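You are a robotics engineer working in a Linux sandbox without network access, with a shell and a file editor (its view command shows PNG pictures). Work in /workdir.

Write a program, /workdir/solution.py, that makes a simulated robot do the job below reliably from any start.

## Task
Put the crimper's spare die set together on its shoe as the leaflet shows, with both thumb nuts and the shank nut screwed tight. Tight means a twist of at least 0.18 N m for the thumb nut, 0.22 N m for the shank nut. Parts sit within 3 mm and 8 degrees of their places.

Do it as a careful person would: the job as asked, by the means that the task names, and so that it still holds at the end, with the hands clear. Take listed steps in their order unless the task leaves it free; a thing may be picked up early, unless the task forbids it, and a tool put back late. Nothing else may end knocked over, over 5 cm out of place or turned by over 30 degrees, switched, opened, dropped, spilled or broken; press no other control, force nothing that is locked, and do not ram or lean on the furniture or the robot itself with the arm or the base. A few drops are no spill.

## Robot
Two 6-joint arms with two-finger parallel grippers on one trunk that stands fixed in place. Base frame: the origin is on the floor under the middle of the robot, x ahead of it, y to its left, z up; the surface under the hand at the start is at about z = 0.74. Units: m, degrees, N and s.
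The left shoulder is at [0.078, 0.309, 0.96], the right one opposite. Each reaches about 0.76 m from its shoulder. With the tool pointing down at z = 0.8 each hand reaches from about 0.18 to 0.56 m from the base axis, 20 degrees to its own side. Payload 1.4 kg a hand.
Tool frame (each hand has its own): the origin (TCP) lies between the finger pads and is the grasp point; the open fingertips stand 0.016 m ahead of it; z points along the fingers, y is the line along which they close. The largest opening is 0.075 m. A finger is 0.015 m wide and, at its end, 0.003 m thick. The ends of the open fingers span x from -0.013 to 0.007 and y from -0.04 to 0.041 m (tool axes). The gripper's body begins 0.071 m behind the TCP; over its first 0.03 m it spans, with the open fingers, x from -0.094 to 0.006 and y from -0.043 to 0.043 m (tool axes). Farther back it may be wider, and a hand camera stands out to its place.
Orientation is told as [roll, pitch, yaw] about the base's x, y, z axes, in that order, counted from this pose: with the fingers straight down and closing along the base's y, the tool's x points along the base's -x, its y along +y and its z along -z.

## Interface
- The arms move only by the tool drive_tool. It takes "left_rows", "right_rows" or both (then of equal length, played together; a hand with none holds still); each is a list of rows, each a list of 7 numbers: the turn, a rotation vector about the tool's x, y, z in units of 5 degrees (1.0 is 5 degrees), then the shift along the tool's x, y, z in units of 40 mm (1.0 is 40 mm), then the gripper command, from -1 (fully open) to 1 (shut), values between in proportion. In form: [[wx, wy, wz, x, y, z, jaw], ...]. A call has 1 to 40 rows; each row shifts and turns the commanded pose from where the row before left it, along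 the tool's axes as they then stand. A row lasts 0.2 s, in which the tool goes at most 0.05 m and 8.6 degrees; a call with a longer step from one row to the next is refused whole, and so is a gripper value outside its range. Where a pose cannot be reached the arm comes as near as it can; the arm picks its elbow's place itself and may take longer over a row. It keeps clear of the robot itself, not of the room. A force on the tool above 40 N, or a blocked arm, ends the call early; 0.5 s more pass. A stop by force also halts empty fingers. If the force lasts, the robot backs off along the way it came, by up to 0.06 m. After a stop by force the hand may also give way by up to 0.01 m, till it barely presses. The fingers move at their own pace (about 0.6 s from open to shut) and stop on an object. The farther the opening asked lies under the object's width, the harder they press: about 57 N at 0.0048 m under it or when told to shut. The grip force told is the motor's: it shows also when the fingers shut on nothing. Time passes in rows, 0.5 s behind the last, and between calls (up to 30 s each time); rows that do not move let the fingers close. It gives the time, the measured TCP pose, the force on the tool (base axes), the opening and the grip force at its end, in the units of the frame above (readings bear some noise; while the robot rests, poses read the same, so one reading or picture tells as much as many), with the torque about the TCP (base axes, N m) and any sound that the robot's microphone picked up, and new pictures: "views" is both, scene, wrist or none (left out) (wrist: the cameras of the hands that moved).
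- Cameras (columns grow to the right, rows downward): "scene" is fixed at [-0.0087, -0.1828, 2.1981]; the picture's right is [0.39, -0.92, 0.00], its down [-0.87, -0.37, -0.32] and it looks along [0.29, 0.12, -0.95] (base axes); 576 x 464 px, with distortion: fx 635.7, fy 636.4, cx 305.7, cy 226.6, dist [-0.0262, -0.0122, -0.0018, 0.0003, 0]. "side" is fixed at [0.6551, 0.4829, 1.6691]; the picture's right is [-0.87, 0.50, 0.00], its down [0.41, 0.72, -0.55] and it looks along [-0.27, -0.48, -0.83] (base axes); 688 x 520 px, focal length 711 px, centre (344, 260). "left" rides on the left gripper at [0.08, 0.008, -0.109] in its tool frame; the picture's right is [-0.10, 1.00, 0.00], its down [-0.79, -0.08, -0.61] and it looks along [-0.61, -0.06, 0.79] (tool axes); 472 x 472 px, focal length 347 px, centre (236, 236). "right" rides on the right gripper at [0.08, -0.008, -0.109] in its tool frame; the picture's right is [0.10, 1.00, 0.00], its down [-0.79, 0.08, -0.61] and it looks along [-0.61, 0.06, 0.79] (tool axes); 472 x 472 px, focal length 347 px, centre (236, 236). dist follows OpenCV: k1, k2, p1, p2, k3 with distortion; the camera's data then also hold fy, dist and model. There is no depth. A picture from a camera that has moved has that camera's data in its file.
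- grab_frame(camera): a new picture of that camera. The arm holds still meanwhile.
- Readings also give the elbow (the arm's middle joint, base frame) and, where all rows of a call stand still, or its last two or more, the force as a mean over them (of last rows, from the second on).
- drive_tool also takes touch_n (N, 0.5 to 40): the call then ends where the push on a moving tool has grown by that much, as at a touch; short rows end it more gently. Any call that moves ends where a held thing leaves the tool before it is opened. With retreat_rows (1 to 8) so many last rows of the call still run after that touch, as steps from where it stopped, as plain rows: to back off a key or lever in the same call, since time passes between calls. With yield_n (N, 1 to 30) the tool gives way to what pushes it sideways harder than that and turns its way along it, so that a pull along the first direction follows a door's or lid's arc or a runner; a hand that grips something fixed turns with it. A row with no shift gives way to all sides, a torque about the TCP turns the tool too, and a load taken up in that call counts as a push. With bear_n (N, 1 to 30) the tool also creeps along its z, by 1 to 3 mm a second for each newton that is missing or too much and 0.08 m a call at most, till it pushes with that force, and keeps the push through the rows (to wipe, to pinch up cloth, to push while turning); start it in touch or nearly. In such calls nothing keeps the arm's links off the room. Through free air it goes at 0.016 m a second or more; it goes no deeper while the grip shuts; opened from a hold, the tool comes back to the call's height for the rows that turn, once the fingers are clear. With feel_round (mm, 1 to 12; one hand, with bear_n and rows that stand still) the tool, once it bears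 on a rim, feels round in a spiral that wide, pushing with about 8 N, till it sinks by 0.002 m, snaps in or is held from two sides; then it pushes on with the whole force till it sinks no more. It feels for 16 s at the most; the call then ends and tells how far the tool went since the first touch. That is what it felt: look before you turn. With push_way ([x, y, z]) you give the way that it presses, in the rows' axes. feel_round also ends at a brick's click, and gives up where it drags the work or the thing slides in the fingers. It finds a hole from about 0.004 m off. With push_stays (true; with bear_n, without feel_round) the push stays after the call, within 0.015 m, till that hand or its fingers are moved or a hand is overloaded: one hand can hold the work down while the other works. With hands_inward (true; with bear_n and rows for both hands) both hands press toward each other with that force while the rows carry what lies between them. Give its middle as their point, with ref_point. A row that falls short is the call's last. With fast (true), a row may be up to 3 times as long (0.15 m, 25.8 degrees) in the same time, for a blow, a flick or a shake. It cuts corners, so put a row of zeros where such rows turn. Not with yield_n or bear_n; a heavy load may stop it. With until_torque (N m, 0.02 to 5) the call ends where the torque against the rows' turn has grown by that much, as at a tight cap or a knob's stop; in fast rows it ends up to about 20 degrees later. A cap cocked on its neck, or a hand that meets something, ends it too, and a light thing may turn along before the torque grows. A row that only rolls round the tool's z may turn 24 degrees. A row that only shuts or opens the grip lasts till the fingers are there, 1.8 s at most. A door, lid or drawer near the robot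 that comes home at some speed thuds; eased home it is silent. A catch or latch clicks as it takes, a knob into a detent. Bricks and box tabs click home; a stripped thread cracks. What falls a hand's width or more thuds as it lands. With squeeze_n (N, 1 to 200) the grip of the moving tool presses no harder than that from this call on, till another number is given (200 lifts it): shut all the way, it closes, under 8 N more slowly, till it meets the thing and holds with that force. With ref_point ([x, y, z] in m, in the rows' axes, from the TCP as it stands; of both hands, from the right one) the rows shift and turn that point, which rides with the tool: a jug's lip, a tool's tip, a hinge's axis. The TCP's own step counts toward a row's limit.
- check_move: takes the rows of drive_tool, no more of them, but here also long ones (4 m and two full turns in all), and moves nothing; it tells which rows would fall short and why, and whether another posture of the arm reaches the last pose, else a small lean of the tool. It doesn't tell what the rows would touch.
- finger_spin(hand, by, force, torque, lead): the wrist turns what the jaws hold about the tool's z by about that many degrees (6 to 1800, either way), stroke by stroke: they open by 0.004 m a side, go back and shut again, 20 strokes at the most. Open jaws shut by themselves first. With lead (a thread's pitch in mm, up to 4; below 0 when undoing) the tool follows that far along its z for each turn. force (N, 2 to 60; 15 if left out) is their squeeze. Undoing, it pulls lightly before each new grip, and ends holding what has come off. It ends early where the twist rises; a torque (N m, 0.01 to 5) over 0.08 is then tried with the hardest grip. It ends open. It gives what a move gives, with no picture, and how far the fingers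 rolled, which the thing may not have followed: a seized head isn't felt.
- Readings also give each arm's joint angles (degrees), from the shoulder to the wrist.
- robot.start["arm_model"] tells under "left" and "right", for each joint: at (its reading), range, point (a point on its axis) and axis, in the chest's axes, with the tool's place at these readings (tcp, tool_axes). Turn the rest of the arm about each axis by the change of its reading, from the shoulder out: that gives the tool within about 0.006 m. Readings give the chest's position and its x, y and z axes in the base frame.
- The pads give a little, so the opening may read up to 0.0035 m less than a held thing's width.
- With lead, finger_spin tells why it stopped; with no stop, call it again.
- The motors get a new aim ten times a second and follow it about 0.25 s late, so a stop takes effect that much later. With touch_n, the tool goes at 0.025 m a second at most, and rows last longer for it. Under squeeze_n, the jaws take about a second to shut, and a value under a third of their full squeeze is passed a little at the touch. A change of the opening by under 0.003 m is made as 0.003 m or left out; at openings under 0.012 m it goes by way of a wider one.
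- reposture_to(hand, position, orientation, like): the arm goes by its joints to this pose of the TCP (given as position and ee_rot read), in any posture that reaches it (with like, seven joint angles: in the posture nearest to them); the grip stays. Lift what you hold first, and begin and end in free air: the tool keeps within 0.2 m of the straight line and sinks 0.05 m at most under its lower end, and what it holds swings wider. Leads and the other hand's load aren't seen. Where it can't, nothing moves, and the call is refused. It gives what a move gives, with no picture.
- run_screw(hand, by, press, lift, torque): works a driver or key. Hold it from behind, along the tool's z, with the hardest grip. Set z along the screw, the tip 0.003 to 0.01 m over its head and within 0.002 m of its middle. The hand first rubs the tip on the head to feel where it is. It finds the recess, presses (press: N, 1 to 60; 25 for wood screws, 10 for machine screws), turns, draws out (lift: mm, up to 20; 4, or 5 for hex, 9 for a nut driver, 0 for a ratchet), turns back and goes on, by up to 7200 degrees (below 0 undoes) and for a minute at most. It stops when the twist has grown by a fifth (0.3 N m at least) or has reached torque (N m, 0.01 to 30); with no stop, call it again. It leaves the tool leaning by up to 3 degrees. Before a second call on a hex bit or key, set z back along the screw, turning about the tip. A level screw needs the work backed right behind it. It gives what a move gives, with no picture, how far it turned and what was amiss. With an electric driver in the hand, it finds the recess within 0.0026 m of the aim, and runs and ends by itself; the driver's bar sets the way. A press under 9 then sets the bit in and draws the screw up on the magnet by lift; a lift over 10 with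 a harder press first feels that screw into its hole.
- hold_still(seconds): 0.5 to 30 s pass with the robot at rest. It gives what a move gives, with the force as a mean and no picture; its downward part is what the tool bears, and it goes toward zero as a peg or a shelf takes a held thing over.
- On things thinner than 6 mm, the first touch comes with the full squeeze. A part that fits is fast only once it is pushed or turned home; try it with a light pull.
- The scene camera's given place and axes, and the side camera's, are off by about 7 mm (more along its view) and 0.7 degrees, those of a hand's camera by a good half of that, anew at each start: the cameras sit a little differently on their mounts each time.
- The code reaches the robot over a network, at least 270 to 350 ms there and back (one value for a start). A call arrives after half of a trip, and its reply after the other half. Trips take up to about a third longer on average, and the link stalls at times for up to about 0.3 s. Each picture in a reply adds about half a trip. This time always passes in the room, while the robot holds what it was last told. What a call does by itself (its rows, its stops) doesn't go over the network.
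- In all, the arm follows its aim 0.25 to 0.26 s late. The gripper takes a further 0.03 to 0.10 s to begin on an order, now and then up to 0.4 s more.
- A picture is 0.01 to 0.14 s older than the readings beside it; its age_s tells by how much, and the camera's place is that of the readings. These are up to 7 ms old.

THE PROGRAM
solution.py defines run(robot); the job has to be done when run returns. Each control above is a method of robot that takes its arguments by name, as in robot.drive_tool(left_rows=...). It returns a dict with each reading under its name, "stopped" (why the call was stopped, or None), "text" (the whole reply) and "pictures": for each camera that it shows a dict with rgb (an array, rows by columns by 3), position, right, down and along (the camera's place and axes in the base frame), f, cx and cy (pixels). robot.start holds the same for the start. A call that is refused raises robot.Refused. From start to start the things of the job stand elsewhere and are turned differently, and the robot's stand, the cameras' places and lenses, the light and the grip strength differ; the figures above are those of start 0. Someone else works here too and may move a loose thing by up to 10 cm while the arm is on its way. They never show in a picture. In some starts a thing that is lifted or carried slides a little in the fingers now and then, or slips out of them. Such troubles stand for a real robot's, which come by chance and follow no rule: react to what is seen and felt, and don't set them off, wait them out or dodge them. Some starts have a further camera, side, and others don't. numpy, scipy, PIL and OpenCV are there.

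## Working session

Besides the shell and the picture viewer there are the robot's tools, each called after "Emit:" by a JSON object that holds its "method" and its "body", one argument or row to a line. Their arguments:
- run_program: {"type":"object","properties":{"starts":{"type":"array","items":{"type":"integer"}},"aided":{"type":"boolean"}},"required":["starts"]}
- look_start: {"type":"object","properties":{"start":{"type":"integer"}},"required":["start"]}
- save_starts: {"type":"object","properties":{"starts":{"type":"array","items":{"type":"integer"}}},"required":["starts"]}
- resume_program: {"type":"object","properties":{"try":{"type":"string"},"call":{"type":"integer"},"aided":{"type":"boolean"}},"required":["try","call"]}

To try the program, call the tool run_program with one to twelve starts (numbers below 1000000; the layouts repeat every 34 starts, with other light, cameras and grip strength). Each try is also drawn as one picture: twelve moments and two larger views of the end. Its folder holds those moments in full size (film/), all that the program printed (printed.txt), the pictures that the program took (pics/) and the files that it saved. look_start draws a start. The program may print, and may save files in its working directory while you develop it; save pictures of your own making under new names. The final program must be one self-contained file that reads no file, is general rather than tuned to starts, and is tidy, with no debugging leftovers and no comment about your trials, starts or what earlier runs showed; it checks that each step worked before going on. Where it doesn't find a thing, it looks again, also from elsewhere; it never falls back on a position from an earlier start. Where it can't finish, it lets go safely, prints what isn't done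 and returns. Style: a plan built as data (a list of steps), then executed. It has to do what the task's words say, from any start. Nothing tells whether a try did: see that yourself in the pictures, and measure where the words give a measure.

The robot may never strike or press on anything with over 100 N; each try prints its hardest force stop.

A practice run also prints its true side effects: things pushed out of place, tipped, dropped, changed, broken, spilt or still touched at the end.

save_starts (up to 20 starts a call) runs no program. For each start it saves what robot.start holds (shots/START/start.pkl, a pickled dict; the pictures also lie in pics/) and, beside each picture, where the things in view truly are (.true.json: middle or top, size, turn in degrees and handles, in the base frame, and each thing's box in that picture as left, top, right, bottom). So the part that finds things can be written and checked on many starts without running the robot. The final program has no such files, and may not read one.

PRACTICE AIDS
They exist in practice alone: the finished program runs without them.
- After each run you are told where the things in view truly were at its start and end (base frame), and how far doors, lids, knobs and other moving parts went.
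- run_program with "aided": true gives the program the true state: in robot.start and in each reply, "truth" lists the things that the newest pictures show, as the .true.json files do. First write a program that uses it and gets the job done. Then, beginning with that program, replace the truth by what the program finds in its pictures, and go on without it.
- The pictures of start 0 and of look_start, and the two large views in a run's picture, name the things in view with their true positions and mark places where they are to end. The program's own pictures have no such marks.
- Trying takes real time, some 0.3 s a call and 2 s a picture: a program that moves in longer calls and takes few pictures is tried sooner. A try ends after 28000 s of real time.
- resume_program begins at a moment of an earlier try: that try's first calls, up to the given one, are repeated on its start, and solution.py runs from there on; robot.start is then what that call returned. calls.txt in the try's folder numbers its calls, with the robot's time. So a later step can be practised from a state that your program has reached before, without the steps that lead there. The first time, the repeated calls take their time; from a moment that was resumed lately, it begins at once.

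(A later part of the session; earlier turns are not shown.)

View /workdir/tmp/a.png

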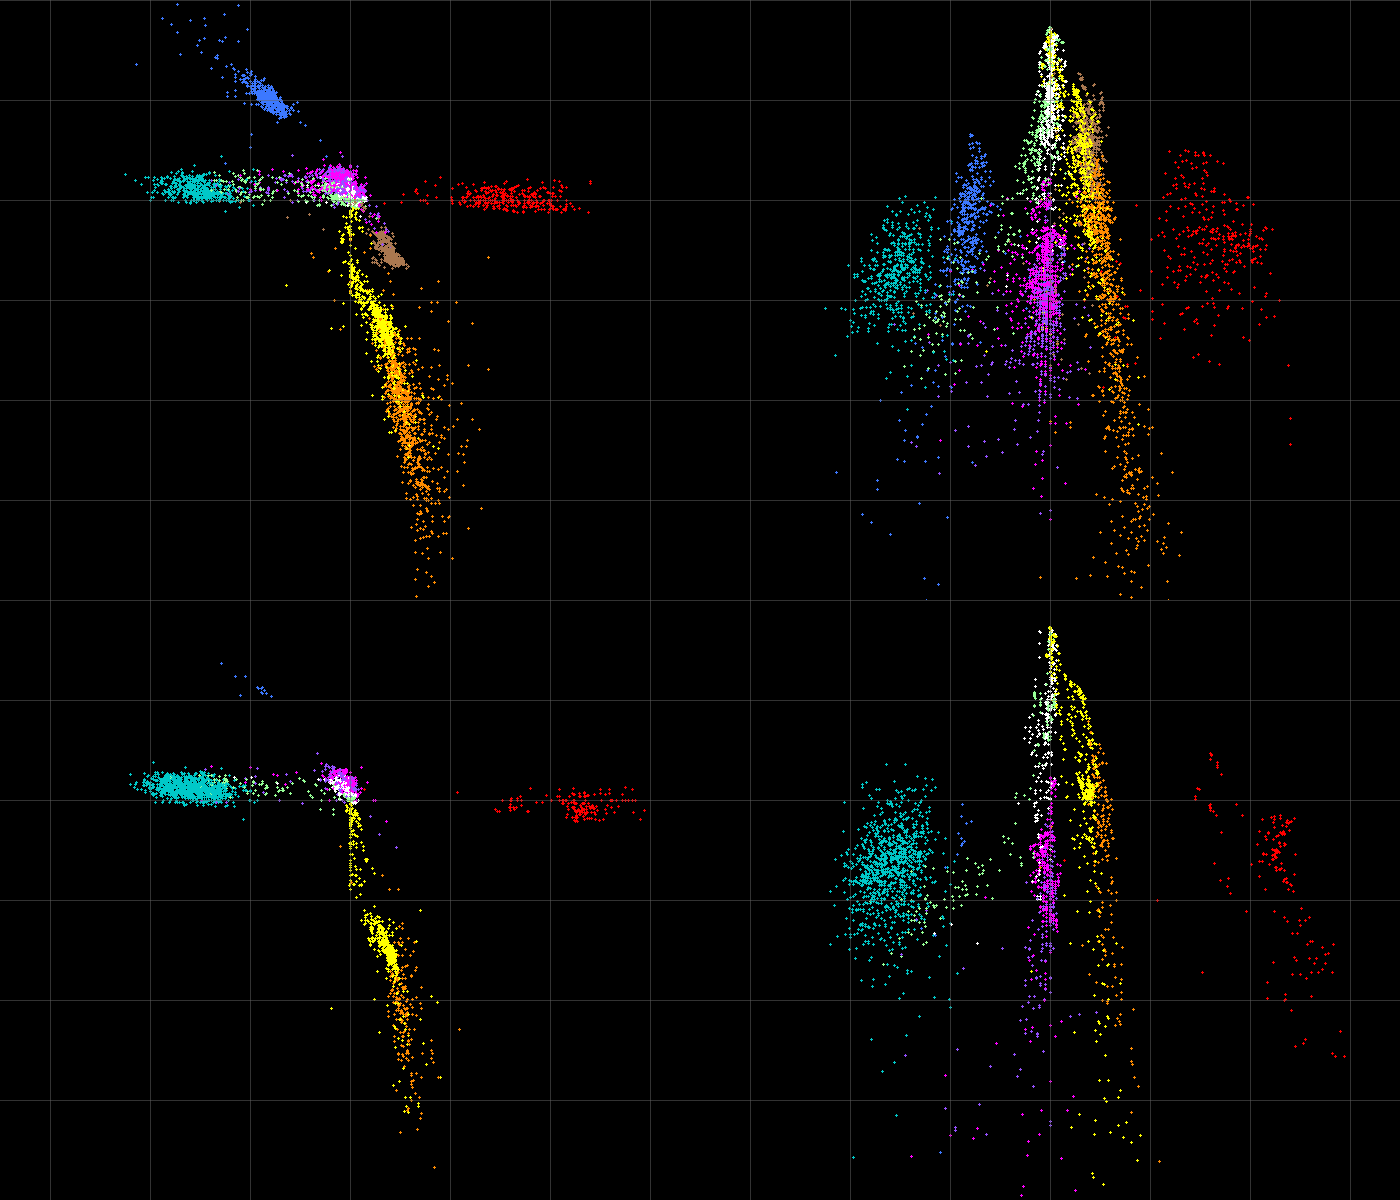

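```bash
cd /workdir && ls && wc -l src/*.py solution.py && cat src/kin.py
```

```text
pics
runs
shots
solution.py
src
start0
tmp
   69 src/dims.py
   38 src/exp1.py
   67 src/kin.py
  157 src/vis.py
   37 solution.py
  368 total
import numpy as np
from scipy.spatial.transform import Rotation as Rot
DEG=np.pi/180
R0=np.diag([-1.,1,-1])
def rx(a): c,s=np.cos(a),np.sin(a); return np.array([[1,0,0],[0,c,-s],[0,s,c]])
def ry(a): c,s=np.cos(a),np.sin(a); return np.array([[c,0,s],[0,1,0],[-s,0,c]])
def rz(a): c,s=np.cos(a),np.sin(a); return np.array([[c,-s,0],[s,c,0],[0,0,1]])
def pose(R,p):
    T=np.eye(4); T[:3,:3]=R; T[:3,3]=p; return T
def inv(T): return pose(T[:3,:3].T,-T[:3,:3].T@T[:3,3])
def R_of(rpy): return Rot.from_euler('xyz',rpy,degrees=True).as_matrix()@R0
def Rtool(yaw,tilt): return rz(yaw*DEG)@ry(-tilt*DEG)@R0
BASE={'left':np.array([.06,.3,.96]),'right':np.array([.06,-.3,.96])}
SH,L1,L2,KINK,L3=0.02,0.264,0.25224,13.761*DEG,0.074
TCP=np.array([0.0442,0,0.1663])
LO=np.array([-148,-88,15,-88,-88,-118])*DEG; HI=np.array([148,118,175,88,88,118])*DEG
def canon(h,j):
    s=1 if h=='right' else -1
    return np.array([s*j[0],j[1],j[3],j[4],-s*(j[5]-90),s*j[6]])*DEG
def fk(h,q):
    a,b,c=q[1],q[1]+q[2]-KINK,q[1]+q[2]+q[3]
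    w=np.array([SH+L1*np.sin(a)+L2*np.sin(b)+L3*np.sin(c),0,L1*np.cos(a)+L2*np.cos(b)+L3*np.cos(c)])
    R=rz(q[0])@ry(c-np.pi)@rx(q[4])@R0@rz(q[5])
    return pose(R,BASE[h]+rz(q[0])@w+R@TCP)
def ik(h,T):
    R=T[:3,:3]; w=T[:3,3]-R@TCP-BASE[h]
    az=np.arctan2(w[1],w[0]); Ra=rz(-az)@R; z=Ra[:,2]
    a6=np.arcsin(np.clip(z[1],-1,1)); c=np.pi+np.arctan2(-z[0],-z[2])
    M=(ry(c-np.pi)@rx(a6)@R0).T@Ra; roll=np.arctan2(M[1,0],M[0,0])
    r=np.hypot(w[0],w[1])-SH-L3*np.sin(c); u=w[2]-L3*np.cos(c)
    k=(r*r+u*u-L1*L1-L2*L2)/(2*L1*L2)
    if abs(k)>1: return None
    e=np.arccos(k); q2=np.arctan2(r,u)-np.arctan2(L2*np.sin(e),L1+L2*np.cos(e))
    return np.array([az,q2,e+KINK,c-q2-e-KINK,a6,roll])
def ok(q,m=2*DEG): return q is not None and (q>LO+m).all() and (q<HI-m).all()
def read(r,h): return pose(R_of(r[h+'_ee_rot']),r[h+'_position'])
def rows_for(T0,Ts,jaw):
    rows=[]
    for T in Ts:
        D=inv(T0)@T
        rows.append([float(x) for x in list(Rot.from_matrix(D[:3,:3]).as_rotvec()/DEG/5)+list(D[:3,3]/0.04)+[jaw]])
        T0=T
    return rows
class Dev:
    def __init__(s,robot):
        s.r=robot; s.log=[('start',None,robot.start)]; s.last=robot.start
        s.cmd={h:read(robot.start,h) for h in BASE}; s.jaw={h:-1 for h in BASE}
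    def goq(s,h,q,views='none',rest=1,speed=1.,**kw):
        q0=ik(h,s.cmd[h])
        n=1
        while True:
            Ts=[fk(h,q0+(q-q0)*(i+1)/n) for i in range(n)]
            rows=rows_for(s.cmd[h],Ts,s.jaw[h]); a=np.array(rows)
            if np.linalg.norm(a[:,:3],axis=1).max()<1.6*speed and np.linalg.norm(a[:,3:6],axis=1).max()<1.0*speed: break
            n+=1
        rows+=[[0.]*6+[s.jaw[h]]]*rest
        while rows:
            r=s.r.drive_tool(**{h+'_rows':rows[:40]},views=views if len(rows)<=40 else 'none',**kw); rows=rows[40:]
        s.cmd[h]=Ts[-1]; s.last=r; s.log.append((h,q,r))
        if r['stopped'] or 'short' in r['text']: print('!!',r['stopped'],r['text'][-400:])
        return r
    def go(s,h,T,**kw):
        q=ik(h,T)
        if not ok(q): print('unreachable',h,T[:3,3]); return None
        return s.goq(h,q,**kw)
    def save(s):
        import pickle; pickle.dump(s.log,open('log.pkl','wb'))
```

```bash
cd /workdir && cat src/vis.py && cat src/dims.py
```

```text
import cv2
import numpy as np
from scipy.spatial.transform import Rotation as Rot
from kin import *
MM=0.001
def apply(T,X): return X@T[:3,:3].T+T[:3,3]
def rotvec(w): return cv2.Rodrigues(np.asarray(w,float))[0]
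def skew(v): return np.array([[0,-v[2],v[1]],[v[2],0,-v[0]],[-v[1],v[0],0]])
def nudge(T,d): return pose(rotvec(d[3:])@T[:3,:3],T[:3,3]+d[:3])
def gap(A,B): return np.r_[A[:3,3]-B[:3,3],Rot.from_matrix(A[:3,:3]@B[:3,:3].T).as_rotvec()]

class Shape:
    def __init__(s,step=1.5):
        s.step=step; s.P=np.zeros((0,3)); s.D=np.zeros((0,3)); s.boxes=[]; s.drums=[]; s.flanks=[]; s.tag=np.zeros(0,int); s.count=0
    def _add(s,P,D):
        s.P=np.vstack([s.P,P*MM]); s.D=np.vstack([s.D,D]); s.tag=np.r_[s.tag,np.full(len(P),s.count)]; s.count+=1
    def line(s,a,b,n=None):
        a,b=np.array(a,float),np.array(b,float); L=np.linalg.norm(b-a)
        n=n or max(1,int(round(round(L)/s.step))); n=s.fixed.pop(0) if getattr(s,'fixed',None) else n
        s.ns=getattr(s,'ns',[])+[n]
        s._add(a+np.outer((np.arange(n)+.5)/n,b-a),np.tile((b-a)/L,(n,1))); return s
    def loop(s,pts):
        for a,b in zip(pts,pts[1:]+pts[:1]): s.line(a,b)
        return s
    def ring(s,r,z,x=0,y=0):
        n=max(14,int(2*np.pi*r/min(s.step,2))); n=s.fixed.pop(0) if getattr(s,'fixed',None) else n
        s.ns=getattr(s,'ns',[])+[n]
        a=(np.arange(n)+.5)*2*np.pi/n
        s._add(np.c_[x+r*np.cos(a),y+r*np.sin(a),np.full(n,z)],np.c_[-np.sin(a),np.cos(a),0*a]); return s
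    def solid(s,lo,hi): s.boxes.append((np.array(lo)*MM,np.array(hi)*MM)); return s
    def box(s,lo,hi):
        c=[(lo[0],lo[1]),(hi[0],lo[1]),(hi[0],hi[1]),(lo[0],hi[1])]
        for z in(lo[2],hi[2]): s.loop([(x,y,z) for x,y in c])
        for x,y in c: s.line((x,y,lo[2]),(x,y,hi[2]))
        return s.solid(lo,hi)
    def drum(s,r,z0,z1,x=0,y=0,rims=(1,1)):
        for z,on in zip((z0,z1),rims):
            if on: s.ring(r,z,x,y)
        n=max(2,int((z1-z0)/min(s.step,2))); n=s.fixed.pop(0) if getattr(s,'fixed',None) else n
        s.ns=getattr(s,'ns',[])+[n]
        s.drums.append(np.array([x,y,r,z0,z1])*MM); s.flanks.append((len(s.drums)-1,n,s.count)); s.count+=1; return s
    def outline(s,eye):
        P,D,G=[s.P],[s.D],[s.tag]
        for k,n,tag in s.flanks:
            x,y,r,z0,z1=s.drums[k]
            a=np.arctan2(eye[1]-y,eye[0]-x); b=np.arccos(min(1,r/np.hypot(eye[0]-x,eye[1]-y)))
            z=z0+(z1-z0)*(np.arange(n)+.5)/n
            for c in(a-b,a+b):
                P.append(np.c_[np.full(n,x+r*np.cos(c)),np.full(n,y+r*np.sin(c)),z]); D.append(np.tile([0,0,1.],(n,1))); G.append(np.full(n,tag))
        return np.vstack(P),np.vstack(D),np.concatenate(G)
    def hides(s,eye,P,grow=-0.1*MM):
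        d=P-eye; d=np.where(np.abs(d)<1e-9,1e-9,d); out=np.zeros(len(P),bool)
        for lo,hi in s.boxes:
            a,b=(lo-grow-eye)/d,(hi+grow-eye)/d
            t0,t1=np.minimum(a,b).max(1),np.maximum(a,b).min(1)
            out|=(t0<t1)&(t0<1)&(t1>0)
        for x,y,r,z0,z1 in s.drums:
            o=eye[:2]-(x,y); A=(d[:,:2]**2).sum(1); B=d[:,:2]@o
            disc=B*B-A*(o@o-(r+grow)**2); root=np.sqrt(np.maximum(disc,0))
            a,b=(z0-grow-eye[2])/d[:,2],(z1+grow-eye[2])/d[:,2]
            t0=np.maximum((-B-root)/A,np.minimum(a,b)); t1=np.minimum((-B+root)/A,np.maximum(a,b))
            out|=(disc>0)&(t0<t1)&(t0<1)&(t1>0)
        return out

class View:
    def __init__(s,pic,T=None):
        s.rgb=pic['rgb']; s.img=cv2.GaussianBlur(s.rgb.astype('f4'),(0,0),0.6)
        s.f=np.array([pic['f'],pic.get('fy',pic['f'])]); s.c=np.array([pic['cx'],pic['cy']])-0.5
        s.dist=pic.get('dist')
        u,_,vt=np.linalg.svd(np.c_[pic['right'],pic['down'],pic['along']])
        s.T=pose(u@vt,pic['position']) if T is None else T
        s.free=np.ones(s.rgb.shape[:2],bool)
    def project(s,X):
        C=(X-s.T[:3,3])@s.T[:3,:3]; n=C[...,:2]/np.maximum(C[...,2:],1e-3)
        if s.dist is not None:
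            k1,k2,p1,p2,k3=s.dist; x,y=n[...,0],n[...,1]; r=x*x+y*y; g=1+r*(k1+r*(k2+r*k3))
            n=np.stack([x*g+2*p1*x*y+p2*(r+2*x*x),y*g+p1*(r+2*y*y)+2*p2*x*y],-1)
        return n*s.f+s.c
    def sees(s,uv):
        h,w=s.free.shape; u,v=np.round(uv).astype(int).T
        return (u>2)&(u<w-3)&(v>2)&(v<h-3)&s.free[np.clip(v,0,h-1),np.clip(u,0,w-1)]
    def visible(s,shape,T,others=()):
        eye=apply(inv(T),s.T[:3,3]); P,D,G=shape.outline(eye)
        keep=~shape.hides(eye,P); X=apply(T,P); D=D@T[:3,:3].T
        for o,To in others:
            Ti=inv(To); keep&=~o.hides(apply(Ti,s.T[:3,3]),apply(Ti,X),0.5*MM)
        uv=s.project(X); t=s.project(X+D*1e-4)-uv
        depth=(X-s.T[:3,3])@s.T[:3,2]
        size=np.linalg.norm(t,axis=1)+1e-12; t=t/size[:,None]
        keep&=s.sees(uv)&(depth>0.02)&(size*depth/s.f[0]>0.25e-4)
        return np.flatnonzero(keep),X[keep],uv[keep],np.c_[-t[:,1],t[:,0]][keep],G[keep]
    def edges(s,uv,n,reach,sigma):
        """offset along n to the best edge and its strength"""
        k=np.arange(-reach-1,reach+1.01,0.5); t=np.c_[n[:,1],-n[:,0]]
        prof=0
        for j in(-1.2,0,1.2):
            m=(uv[:,None]+k[None,:,None]*n[:,None]+j*t[:,None]).astype('f4')
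            prof=prof+cv2.remap(s.img,m,None,cv2.INTER_CUBIC,borderMode=cv2.BORDER_REPLICATE)/3
        g=np.linalg.norm(prof[:,2:]-prof[:,:-2],axis=2); k=k[1:-1]
        mid=g[:,1:-1]; peak=(mid>=g[:,:-2])&(mid>g[:,2:])
        val=peak*mid/(mid+12)*np.exp(-0.5*(k[1:-1]/sigma)**2)
        i=val.argmax(1); r=np.arange(len(i)); a,b,c=g[r,i],g[r,i+1],g[r,i+2]
        off=k[i+1]+0.25*(a-c)/np.minimum(a-2*b+c,-1e-6)
        return np.clip(off,-reach,reach),b*(val[r,i]>0)
    def jac(s,X,n,origin):
        C=(X-s.T[:3,3])@s.T[:3,:3]
        g=np.c_[n*s.f,-(n*s.f*C[:,:2]).sum(1)/C[:,2]]/C[:,2:]@s.T[:3,:3].T
        return np.c_[g,np.cross(X-origin,g)]
    def fit(s,shape,T0,cov,others=(),start=None,sigmas=(4,3,2,2,1.2,1,1)):
        T=T0 if start is None else start; info=np.linalg.inv(cov); H=info; score=0; cnt=0
        for sg in sigmas:
            _,X,uv,n,_=s.visible(shape,T,others); cnt=len(X)
            if cnt<8: return T,cov,0,cnt
            off,g=s.edges(uv,n,int(2*sg+1),sg); J=s.jac(X,n,T[:3,3]); w0=g*g/(g*g+36)
            d=np.zeros(6); e=gap(T0,T)
            for _ in range(4):
                res=off-J@d; w=w0/(1+(res/(0.5*sg))**2)**2/0.8**2
                H=J.T@(J*w[:,None])+info; d=np.linalg.solve(H,J.T@(w*off)+info@e)
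            T=nudge(T,d); score=np.mean(w0*np.exp(-0.5*(res/0.7)**2))
        return T,np.linalg.inv(H),score,cnt
    def maps(s):
        if not hasattr(s,'_m'):
            gx=cv2.Sobel(s.img,-1,1,0)/8; gy=cv2.Sobel(s.img,-1,0,1)/8
            xx,xy,yy=(gx*gx).sum(2),(gx*gy).sum(2),(gy*gy).sum(2); tot=xx+yy+1e-6; out=[]
            mag=np.sqrt(tot); mag=mag/(mag+6)*s.free
            for a in np.arange(8)*np.pi/8:
                c,si=np.cos(a),np.sin(a); r=(c*c*xx+2*c*si*xy+si*si*yy)/tot
                out.append(cv2.GaussianBlur((mag*(r**4-0.25)).astype('f4'),(0,0),1.0))
            s._m=out
        return s._m
    def slide(s,shape,T,reach,others=()):
        _,X,uv,n,_=s.visible(shape,T,others)
        if len(X)<8: return T,0
        M=s.maps(); b=np.round(np.arctan2(n[:,1],n[:,0])*8/np.pi).astype(int)%8
        pad=[cv2.copyMakeBorder(m,reach,reach,reach,reach,cv2.BORDER_CONSTANT) for m in M]
        acc=np.zeros((2*reach+1,)*2,'f4')
        for (u,v),k in zip(np.round(uv).astype(int),b): acc+=pad[k][v:v+2*reach+1,u:u+2*reach+1]
        v,u=np.unravel_index(acc.argmax(),acc.shape)
        c=(X.mean(0)-s.T[:3,3])@s.T[:3,:3]; c2=c+np.r_[np.array([u-reach,v-reach])/s.f*c[2],0]
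        ax=np.cross(c,c2)/np.linalg.norm(c)/np.linalg.norm(c2); R=rotvec(s.T[:3,:3]@ax)
        return pose(R@T[:3,:3],s.T[:3,3]+R@(T[:3,3]-s.T[:3,3])),acc.max()/len(X)
def covar(pos,ang):
    return np.diag(np.r_[np.broadcast_to(pos,3)*MM,np.broadcast_to(ang,3)*DEG]**2)
def draw(view,items,zoom=3,box=None,others=()):
    im=cv2.resize(view.rgb,None,fx=zoom,fy=zoom,interpolation=cv2.INTER_CUBIC); im=(255*(im/255.)**0.7).astype('u1')
    U=[]
    for sh,T in items:
        uv=view.visible(sh,T,others)[2]; U.append(uv)
        for p in uv: cv2.circle(im,tuple(np.round(((p+.5)*zoom-.5)*8).astype(int)),7,(255,0,255),-1,cv2.LINE_AA,3)
    if box:
        U=np.vstack(U); c=((U.min(0)+U.max(0))/2*zoom) if len(U) else np.array([236,236])*zoom
        im=cv2.getRectSubPix(im,(box,box),tuple(np.round(c)+.5))
    return im[::-1,::-1]
def sheet(tiles,path,cols):
    h=max(t.shape[0] for t in tiles); w=max(t.shape[1] for t in tiles); W=np.zeros((h*((len(tiles)+cols-1)//cols),w*cols,3),'u1')
    for i,t in enumerate(tiles): W[i//cols*h:i//cols*h+t.shape[0],i%cols*w:i%cols*w+t.shape[1]]=t
    cv2.imwrite(path,W[...,::-1])
from vis import *
def S(step,fixed):
    s=Shape(step); s.fixed=list(fixed) if fixed else None; return s
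def block(p,fx=None):
    s=S(1.8,fx); W,L,H,hf,wb,wt,wg,hg,hs=[p[k] for k in 'W L H hf wb wt wg hg hs'.split()]
    half=[(W/2,0),(W/2,hf),(wb/2,hf),(wt/2,H),(wg/2,H),(wg/2,hg)]
    prof=half+[(-x,z) for x,z in half[::-1]]
    for y in(-L/2,L/2): s.loop([(x,y,z) for x,z in prof])
    for x,z in prof: s.line((x,-L/2,z),(x,L/2,z))
    s.solid((-W/2,-L/2,0),(W/2,L/2,hf)).solid((-wt/2,-L/2,0),(wt/2,L/2,hg)).solid((-wt/2,-L/2,0),(-wg/2,L/2,H)).solid((wg/2,-L/2,0),(wt/2,L/2,H))
    return s
def clamp(p,fx=None):
    return S(1.5,fx).box((-p['L']/2,-p['W']/2,0),(p['L']/2,p['W']/2,p['H'])).ring(p['r'],p['H']-p['dz'],p['x'])
def nut(p,fx=None):
    return S(1.5,fx).drum(p['R'],p['z0'],p['H']).ring(p['r'],p['H'])
def pin(p,fx=None):
    return S(1.,fx).drum(p['R'],p['z1'],p['z2'],rims=(1,0)).ring(p['Rt'],p['H']).drum(p['r'],p['z0'],p['z1'],rims=(1,0))
def pillar(p,fx=None):
    return S(1.5,fx).drum(p['R'],p['z0'],p['z1'],rims=(0,1)).ring(p['Rt'],p['H'])
def spring(p,fx=None):
    return S(1.5,fx).drum(p['R'],p['z0'],p['z1']).ring(p['r'],p['z2'])
def plate(p,fx=None):
    s=S(3,fx).box((-p['L']/2,-p['W']/2,0),(p['L']/2,p['W']/2,p['H']))
    return s.ring(p['r'],p['H'],p['x']).ring(p['r'],p['H'],-p['x']).drum(p['Rb'],p['H'],p['Hb'],rims=(0,1)).ring(p['rb'],p['Hb'])
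def punch(p,fx=None):
    return S(1.2,fx).drum(p['R'],p['z2'],p['z3']).ring(p['Rt'],p['H']).drum(p['r1'],p['z1'],p['z2'],rims=(0,0)).drum(p['r0'],p['z0'],p['z1'],rims=(1,0))
def shank(p,fx=None):
    return S(1.5,fx).drum(p['R'],p['z0'],p['z1']).drum(p['r'],p['z1'],p['H'],rims=(0,1)).ring(p['ri'],0)
def shoe(p,fx=None):
    s=S(3,fx).box((-p['L']/2,-p['W']/2,0),(p['L']/2,p['W']/2,p['H'])); H=p['H']
    for k in(-1,1):
        s.ring(p['r'],H,k*p['x'],p['y']).drum(p['rs'],H,H+p['hs'],k*p['xs'],p['y'],rims=(0,1)).ring(p['rb'],p['zb'],k*p['xb'])
    s.ring(p['rp'],H,0,p['yp']); a,b=p['a']/2,p['b']/2
    return s.loop([(-a,p['y']-b,H),(a,p['y']-b,H),(a,p['y']+b,H),(-a,p['y']+b,H)])
def holder(p,fx=None): return S(4,fx).box((-75,-65,0),(75,65,28))
def board(p,fx=None): return S(4,fx).box((-105,-75,0),(105,75,8))
GUESS={'die block':(block,dict(W=40,L=36,H=23,hf=5,wb=24,wt=24,wg=8,hg=18,hs=0),['W','H','hs']),
'die clamp':(clamp,dict(L=36,W=28,H=10,r=3.6,dz=0,x=0),['L']),
'thumb nut':(nut,dict(R=12.3,z0=4,H=14,r=3.3),['H','R']),
'strip stop pin':(pin,dict(R=7,z1=12,z2=26,Rt=6.3,H=27,r=4,z0=1),['R','H']),
'guide pillar':(pillar,dict(R=8,z0=25,z1=90,Rt=6,H=93),['R','H','z0']),
'die spring':(spring,dict(R=13,z0=2,z1=43,r=9,z2=43),['R','z1']),
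'punch plate':(plate,dict(L=192,W=40,H=12,r=9,x=76,Rb=12,Hb=20,rb=6),['L']),
'curling punch':(punch,dict(R=8,z2=35,z3=46,Rt=7.3,H=47,r1=5,z1=12,r0=3.5,z0=1),['R','H']),
'shank nut':(shank,dict(R=17,z0=1,z1=24,r=8,H=43,ri=12),['R']),
'pin holder':(holder,{},[]),'die parts board':(board,{},[])}
def rough_mask(view):
    f=np.ones((472,472),'u1')
    for poly in([(0,290),(125,165),(175,165),(160,472),(0,472)],[(472,290),(345,165),(305,165),(310,472),(472,472)],[(0,345),(472,345),(472,472),(0,472)]): cv2.fillPoly(f,[np.array(poly)],0)
    view.free=f>0
def bundle(make,p,frozen,obs,iters=8,cov=covar(30,8)):
    """obs: [view,T,Tprior]"""
    p=dict(p); keys=[k for k in p if k not in frozen]; fx=make(p).ns
    for it in range(iters):
        sh=make(p,fx); alt=[make({**p,k:p[k]+0.01},fx) for k in keys]; sg=2 if it<iters/2 else 1
        A=np.eye(len(keys))*0.05; b=np.zeros(len(keys)); sc=[]
        for o in obs:
            v=o[0]; o[1],_,s_,_=v.fit(sh,o[2],cov,start=o[1],sigmas=(sg,sg)); T=o[1]; sc.append(s_)
            i,X,uv,n,_=v.visible(sh,T)
            if len(i)<10: continue
            off,g=v.edges(uv,n,2*sg+1,sg); J=v.jac(X,n,T[:3,3]); eye=apply(inv(T),v.T[:3,3])
            K=np.array([((apply(T,a.outline(eye)[0][i])-X)*J[:,:3]).sum(1)/0.01 for a in alt]).T.reshape(len(i),-1)
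            w=g*g/(g*g+36)/(1+(off/(0.7*sg))**2)**2
            Hp=np.linalg.inv(J.T@(J*w[:,None])+np.linalg.inv(cov)); C=K.T@(J*w[:,None])
            A+=K.T@(K*w[:,None])-C@Hp@C.T; b+=K.T@(w*off)-C@Hp@(J.T@(w*off)+np.linalg.inv(cov)@gap(o[2],T))
        d=np.linalg.solve(A,b)
        for k,x in zip(keys,d): p[k]+=float(np.clip(1.3*x,-1,1))
    print({k:round(v,2) for k,v in p.items()},'sd',np.sqrt(np.diag(np.linalg.inv(A))).round(2),'scores',np.round(sc,2))
    return p
```

View /workdir/start0/pics/000_scene.png

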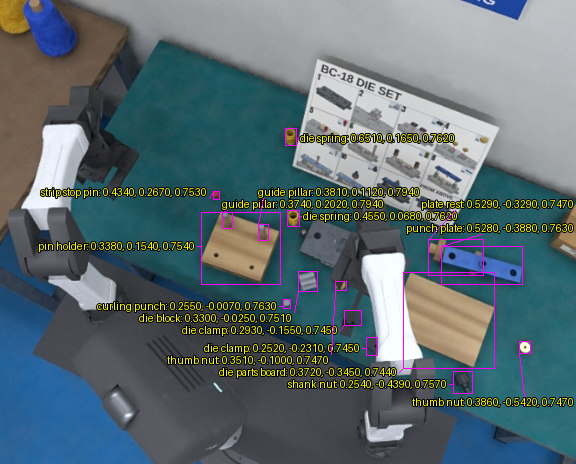

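View /workdir/start0/pics/000_side.png

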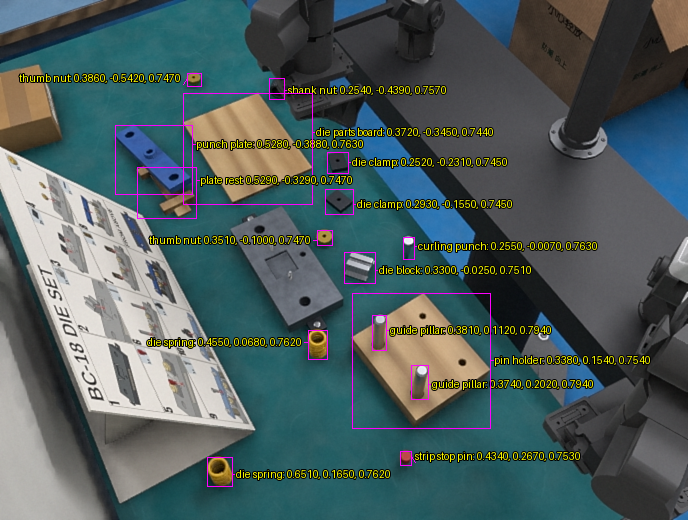

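```bash
cd /workdir && cat solution.py && cat src/exp1.py && cat tmp/mont.py && ls runs runs/005_start0 runs/005_start0/pics runs/006_start29/pics | head -120 && cat shots/0/pics/000_scene.true.json | head -c 1500
```

```text
import sys; sys.path.insert(0,'/workdir/src')
from kin import *
import time, json, os
def run(robot):
    d=Dev(robot)
    park={'left':pose(Rtool(40,0),[0.22,0.45,1.0]),'right':pose(Rtool(-40,0),[0.22,-0.45,1.0])}
    for h in park: d.go(h,park[h])
    things=robot.start['truth']
    seen=set()
    for t in things:
        n=t['name']
        if n in seen or n in('die parts board','leaflet'): continue
        c=np.array(t['centre']); h='left' if c[1]>0 else 'right'
        v=c-BASE[h]; az=np.degrees(np.arctan2(v[1],v[0]))
        if np.hypot(*v[:2])>0.6: continue
        seen.add(n)
        top=t['foot_top_z'][1]
        if n=='pin holder': top=0.85
        up=None
        for dy,tilt,dz in [(0,0,0.045),(-50,25,0.04),(50,-15,0.05),(0,35,0.04)]:
            T=pose(Rtool(az+dy,tilt),[c[0],c[1],max(top+dz,0.81)]); U=T.copy(); U[2,3]=0.9
            if not(ok(ik(h,T)) and ok(ik(h,U))): continue
            d.go(h,U); d.go(h,T,views='wrist'); d.log[-1][2]['what']=n; d.go(h,U)
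        d.go(h,park[h])
    # the hands look at each other
    for h,o,s in(('right','left',1),):
        d.go(h,pose(Rtool(75,40),[0.3,-0.12,0.97]))
        for yaw in (0,-45,-90,-130,45):
            d.go(o,pose(Rtool(yaw,0),[0.33,0.12,0.88])); r=robot.grab_frame(camera=h); d.log.append((h,None,dict(r,what='hand',other=d.last)))
        d.go(o,park[o])
    for h,s in(('right',-1),('left',1)):
        d.go(h,pose(Rtool(90*s,0),[0.35,0.45*s,0.90]))
        for j in(-1,-0.6,-0.2,0.2,0.5,0.8,1):
            d.jaw[h]=j; d.goq(h,ik(h,d.cmd[h]),rest=5,views='wrist'); d.log[-1][2]['what']='jaw'; print(j,d.last[h+'_width'])
        d.jaw[h]=-1
    print(r.keys())
    d.save()
import numpy as np, time, pickle, os, sys
from scipy.spatial.transform import Rotation as Rot
R0=np.diag([-1.,1,-1])
def R_of(rpy): return Rot.from_euler('xyz',rpy,degrees=True).as_matrix()@R0
def Rtool(yaw,tilt): return Rot.from_euler('z',yaw,degrees=True).as_matrix()@Rot.from_euler('y',-tilt,degrees=True).as_matrix()@R0
def run(robot):
    print(os.getcwd(), sys.version, os.cpu_count(), [m for m in dir(robot) if not m.startswith('_')])
    st=robot.start
    cmd={h:(np.array(st[h+'_position']),R_of(st[h+'_ee_rot'])) for h in('left','right')}
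    def go(h,p,R,jaw=-1,views='none',step=0.03,**kw):
        p0,Rc=cmd[h]; p=np.array(p,float)
        rv=Rot.from_matrix(Rc.T@R).as_rotvec()
        n=int(max(1,np.ceil(np.linalg.norm(p-p0)/step),np.ceil(np.degrees(np.linalg.norm(rv))/7)))
        rows=[]
        for i in range(n):
            d=Rc.T@((p-p0)/n)
            rows.append(list(np.degrees(rv)/n/5)+list(d/0.04)+[jaw])
            Rc=Rc@Rot.from_rotvec(rv/n).as_matrix()
        rows.append([0]*6+[jaw])
        t=time.time()
        r=robot.drive_tool(**{h+'_rows':[[float(x) for x in w] for w in rows]},views=views,**kw)
        cmd[h]=(p,R)
        e=np.array(r[h+'_position'])-p
        er=np.degrees(Rot.from_matrix(R_of(r[h+'_ee_rot'])@R.T).as_rotvec())
        print(h,'n',n,'t',r['t'],'err mm',(e*1000).round(1),'rot',er.round(1),'F',r[h+'_contact_force'],r['stopped'],'real',round(time.time()-t,2))
        return r
    r=go('right',[0.29,-0.158,0.90],Rtool(0,0)); print(r['text']); print({k:v for k,v in r.items() if k!='text'})
    for k in range(3): r=go('right',[0.29,-0.158,0.90],Rtool(0,0))
    for k in range(6): r=go('right',[0.29+0.001*(k+1),-0.158,0.90],Rtool(0,0))
    for k in range(6): r=go('right',[0.296-0.001*(k+1),-0.158,0.90],Rtool(0,0))
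    for k in range(4): r=go('right',[0.29,-0.158,0.90+0.002*(k+1)],Rtool(0,0))
    print(robot.check_move(right_rows=[[0,0,0,-8,0,0,-1]]))
    for z in (0.99,0.92,0.86):
      for y in (-0.22,-0.12,-0.02,0.06):
        r=go('right',[0.50+(z-0.86)*0.5,y,z],Rtool(0,35 if z>0.87 else 30),views='wrist')
    print(r['text'])
    print({k:v for k,v in r['pictures']['right'].items() if k!='rgb'})
    r=go('right',[0.33,-0.2,0.97],Rtool(0,0),views='both')
import sys
from PIL import Image, ImageDraw
def mont(files,out,cols=4,scale=1.0,rot=0,crop=None):
    ims=[Image.open(f).convert('RGB') for f in files]
    if crop: ims=[i.crop(crop) for i in ims]
    ims=[i.rotate(rot,expand=True).resize((int(i.width*scale),int(i.height*scale)),Image.LANCZOS) for i in ims]
    w=max(i.width for i in ims);h=max(i.height for i in ims)
    W=Image.new('RGB',(w*min(cols,len(ims)),h*((len(ims)+cols-1)//cols)))
    for k,i in enumerate(ims):
        ImageDraw.Draw(i).text((3,3),files[k].split('/')[-1],fill=(255,255,0))
        W.paste(i,((k%cols)*w,(k//cols)*h))
    W.save(out)
if __name__=='__main__':
    import argparse
    a=argparse.ArgumentParser(); a.add_argument('files',nargs='+'); a.add_argument('-o',default='/workdir/tmp/m.png'); a.add_argument('-c',type=int,default=4); a.add_argument('-s',type=float,default=1); a.add_argument('-r',type=int,default=0); a.add_argument('--crop',type=int,nargs=4)
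    a=a.parse_args(); mont(a.files,a.o,a.c,a.s,a.r,a.crop)
runs:
003_start3
004_start0
005_start0
005_start2
005_start29
005_start8
006_start29
006_start8

runs/005_start0:
calls.txt
film
film.png
log.pkl
pics
printed.txt
solution.py

runs/005_start0/pics:
000_left.json
000_left.png
000_right.json
000_right.png
000_scene.json
000_scene.png
000_side.json
000_side.png
003_scene.json
003_scene.png
004_right.json
004_right.png
005_right.json
005_right.png
006_right.json
006_right.png
008_right.json
008_right.png
009_right.json
009_right.png
010_right.json
010_right.png
012_right.json
012_right.png
013_right.json
013_right.png
015_right.json
015_right.png
016_right.json
016_right.png
018_right.json
018_right.png
019_right.json
019_right.png
023_right.json
023_right.png
026_right.json
026_right.png
030_right.json
030_right.png
034_right.json
034_right.png
037_right.json
037_right.png
041_right.json
041_right.png
045_right.json
045_right.png
048_right.json
048_right.png
054_left.json
054_left.png
055_left.json
055_left.png
056_left.json
056_left.png
058_left.json
058_left.png
059_left.json
059_left.png
060_left.json
060_left.png
062_left.json
062_left.png
063_left.json
063_left.png
065_left.json
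065_left.png
066_left.json
066_left.png
068_left.json
068_left.png
069_left.json
069_left.png

runs/006_start29/pics:
000_left.json
000_left.png
000_right.json
000_right.png
000_scene.json
000_scene.png
000_side.json
000_side.png
005_right.json
005_right.png
009_right.json
009_right.png
014_right.json
014_right.png
018_right.json
018_right.png
023_right.json
023_right.png
027_right.json
027_right.png
031_right.json
031_right.png
035_right.json
035_right.png
{"time_s": 0.0, "things": [{"name": "die block", "centre": [0.33, -0.025, 0.751], "size": [0.04, 0.036, 0.023], "yaw": -141.0, "tilt": 0, "foot_top_z": [0.74, 0.763], "box": [298, 271, 317, 291]}, {"name": "die clamp", "centre": [0.293, -0.155, 0.745], "size": [0.036, 0.028, 0.01], "yaw": 105.0, "tilt": 0, "foot_top_z": [0.74, 0.75], "box": [344, 310, 361, 325]}, {"name": "guide pillar", "centre": [0.374, 0.202, 0.794], "size": [0.016, 0.016, 0.093], "yaw": -85.0, "tilt": 0, "foot_top_z": [0.748, 0.841], "box": [222, 212, 232, 228]}, {"name": "die spring", "centre": [0.651, 0.165, 0.762], "size": [0.027, 0.025, 0.045], "yaw": 100.0, "tilt": 0, "foot_top_z": [0.74, 0.785], "box": [285, 128, 296, 145]}, {"name": "die clamp", "centre": [0.252, -0.231, 0.745], "size": [0.036, 0.028, 0.01], "yaw": -107.0, "tilt": 0, "foot_top_z": [0.74, 0.75], "box": [366, 337, 377, 355]}, {"name": "guide pillar", "centre": [0.381, 0.112, 0.794], "size": [0.016, 0.016, 0.093], "yaw": -85.0, "tilt": 0, "foot_top_z": [0.748, 0.841], "box": [258, 224, 268, 240]}, {"name": "die spring", "centre": [0.455, 0.068, 0.762], "size": [0.027, 0.025, 0.045], "yaw": 119.0, "tilt": 0, "foot_top_z": [0.74, 0.785], "box": [287, 210, 299, 226]}, {"name": "strip stop pin", "centre": [0.434, 0.267, 0.753], "size": [0.014, 0.014, 0.027], "yaw": 73.0, "tilt": 0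, "foot_top_z": [0.74, 0.767], "box": [213, 191, 219, 199]}, {"name": "punch plate", "centre": [0.528, -0.388, 0.763], "size": [0.192, 0.04, 0.02], "yaw": 100.0,
```

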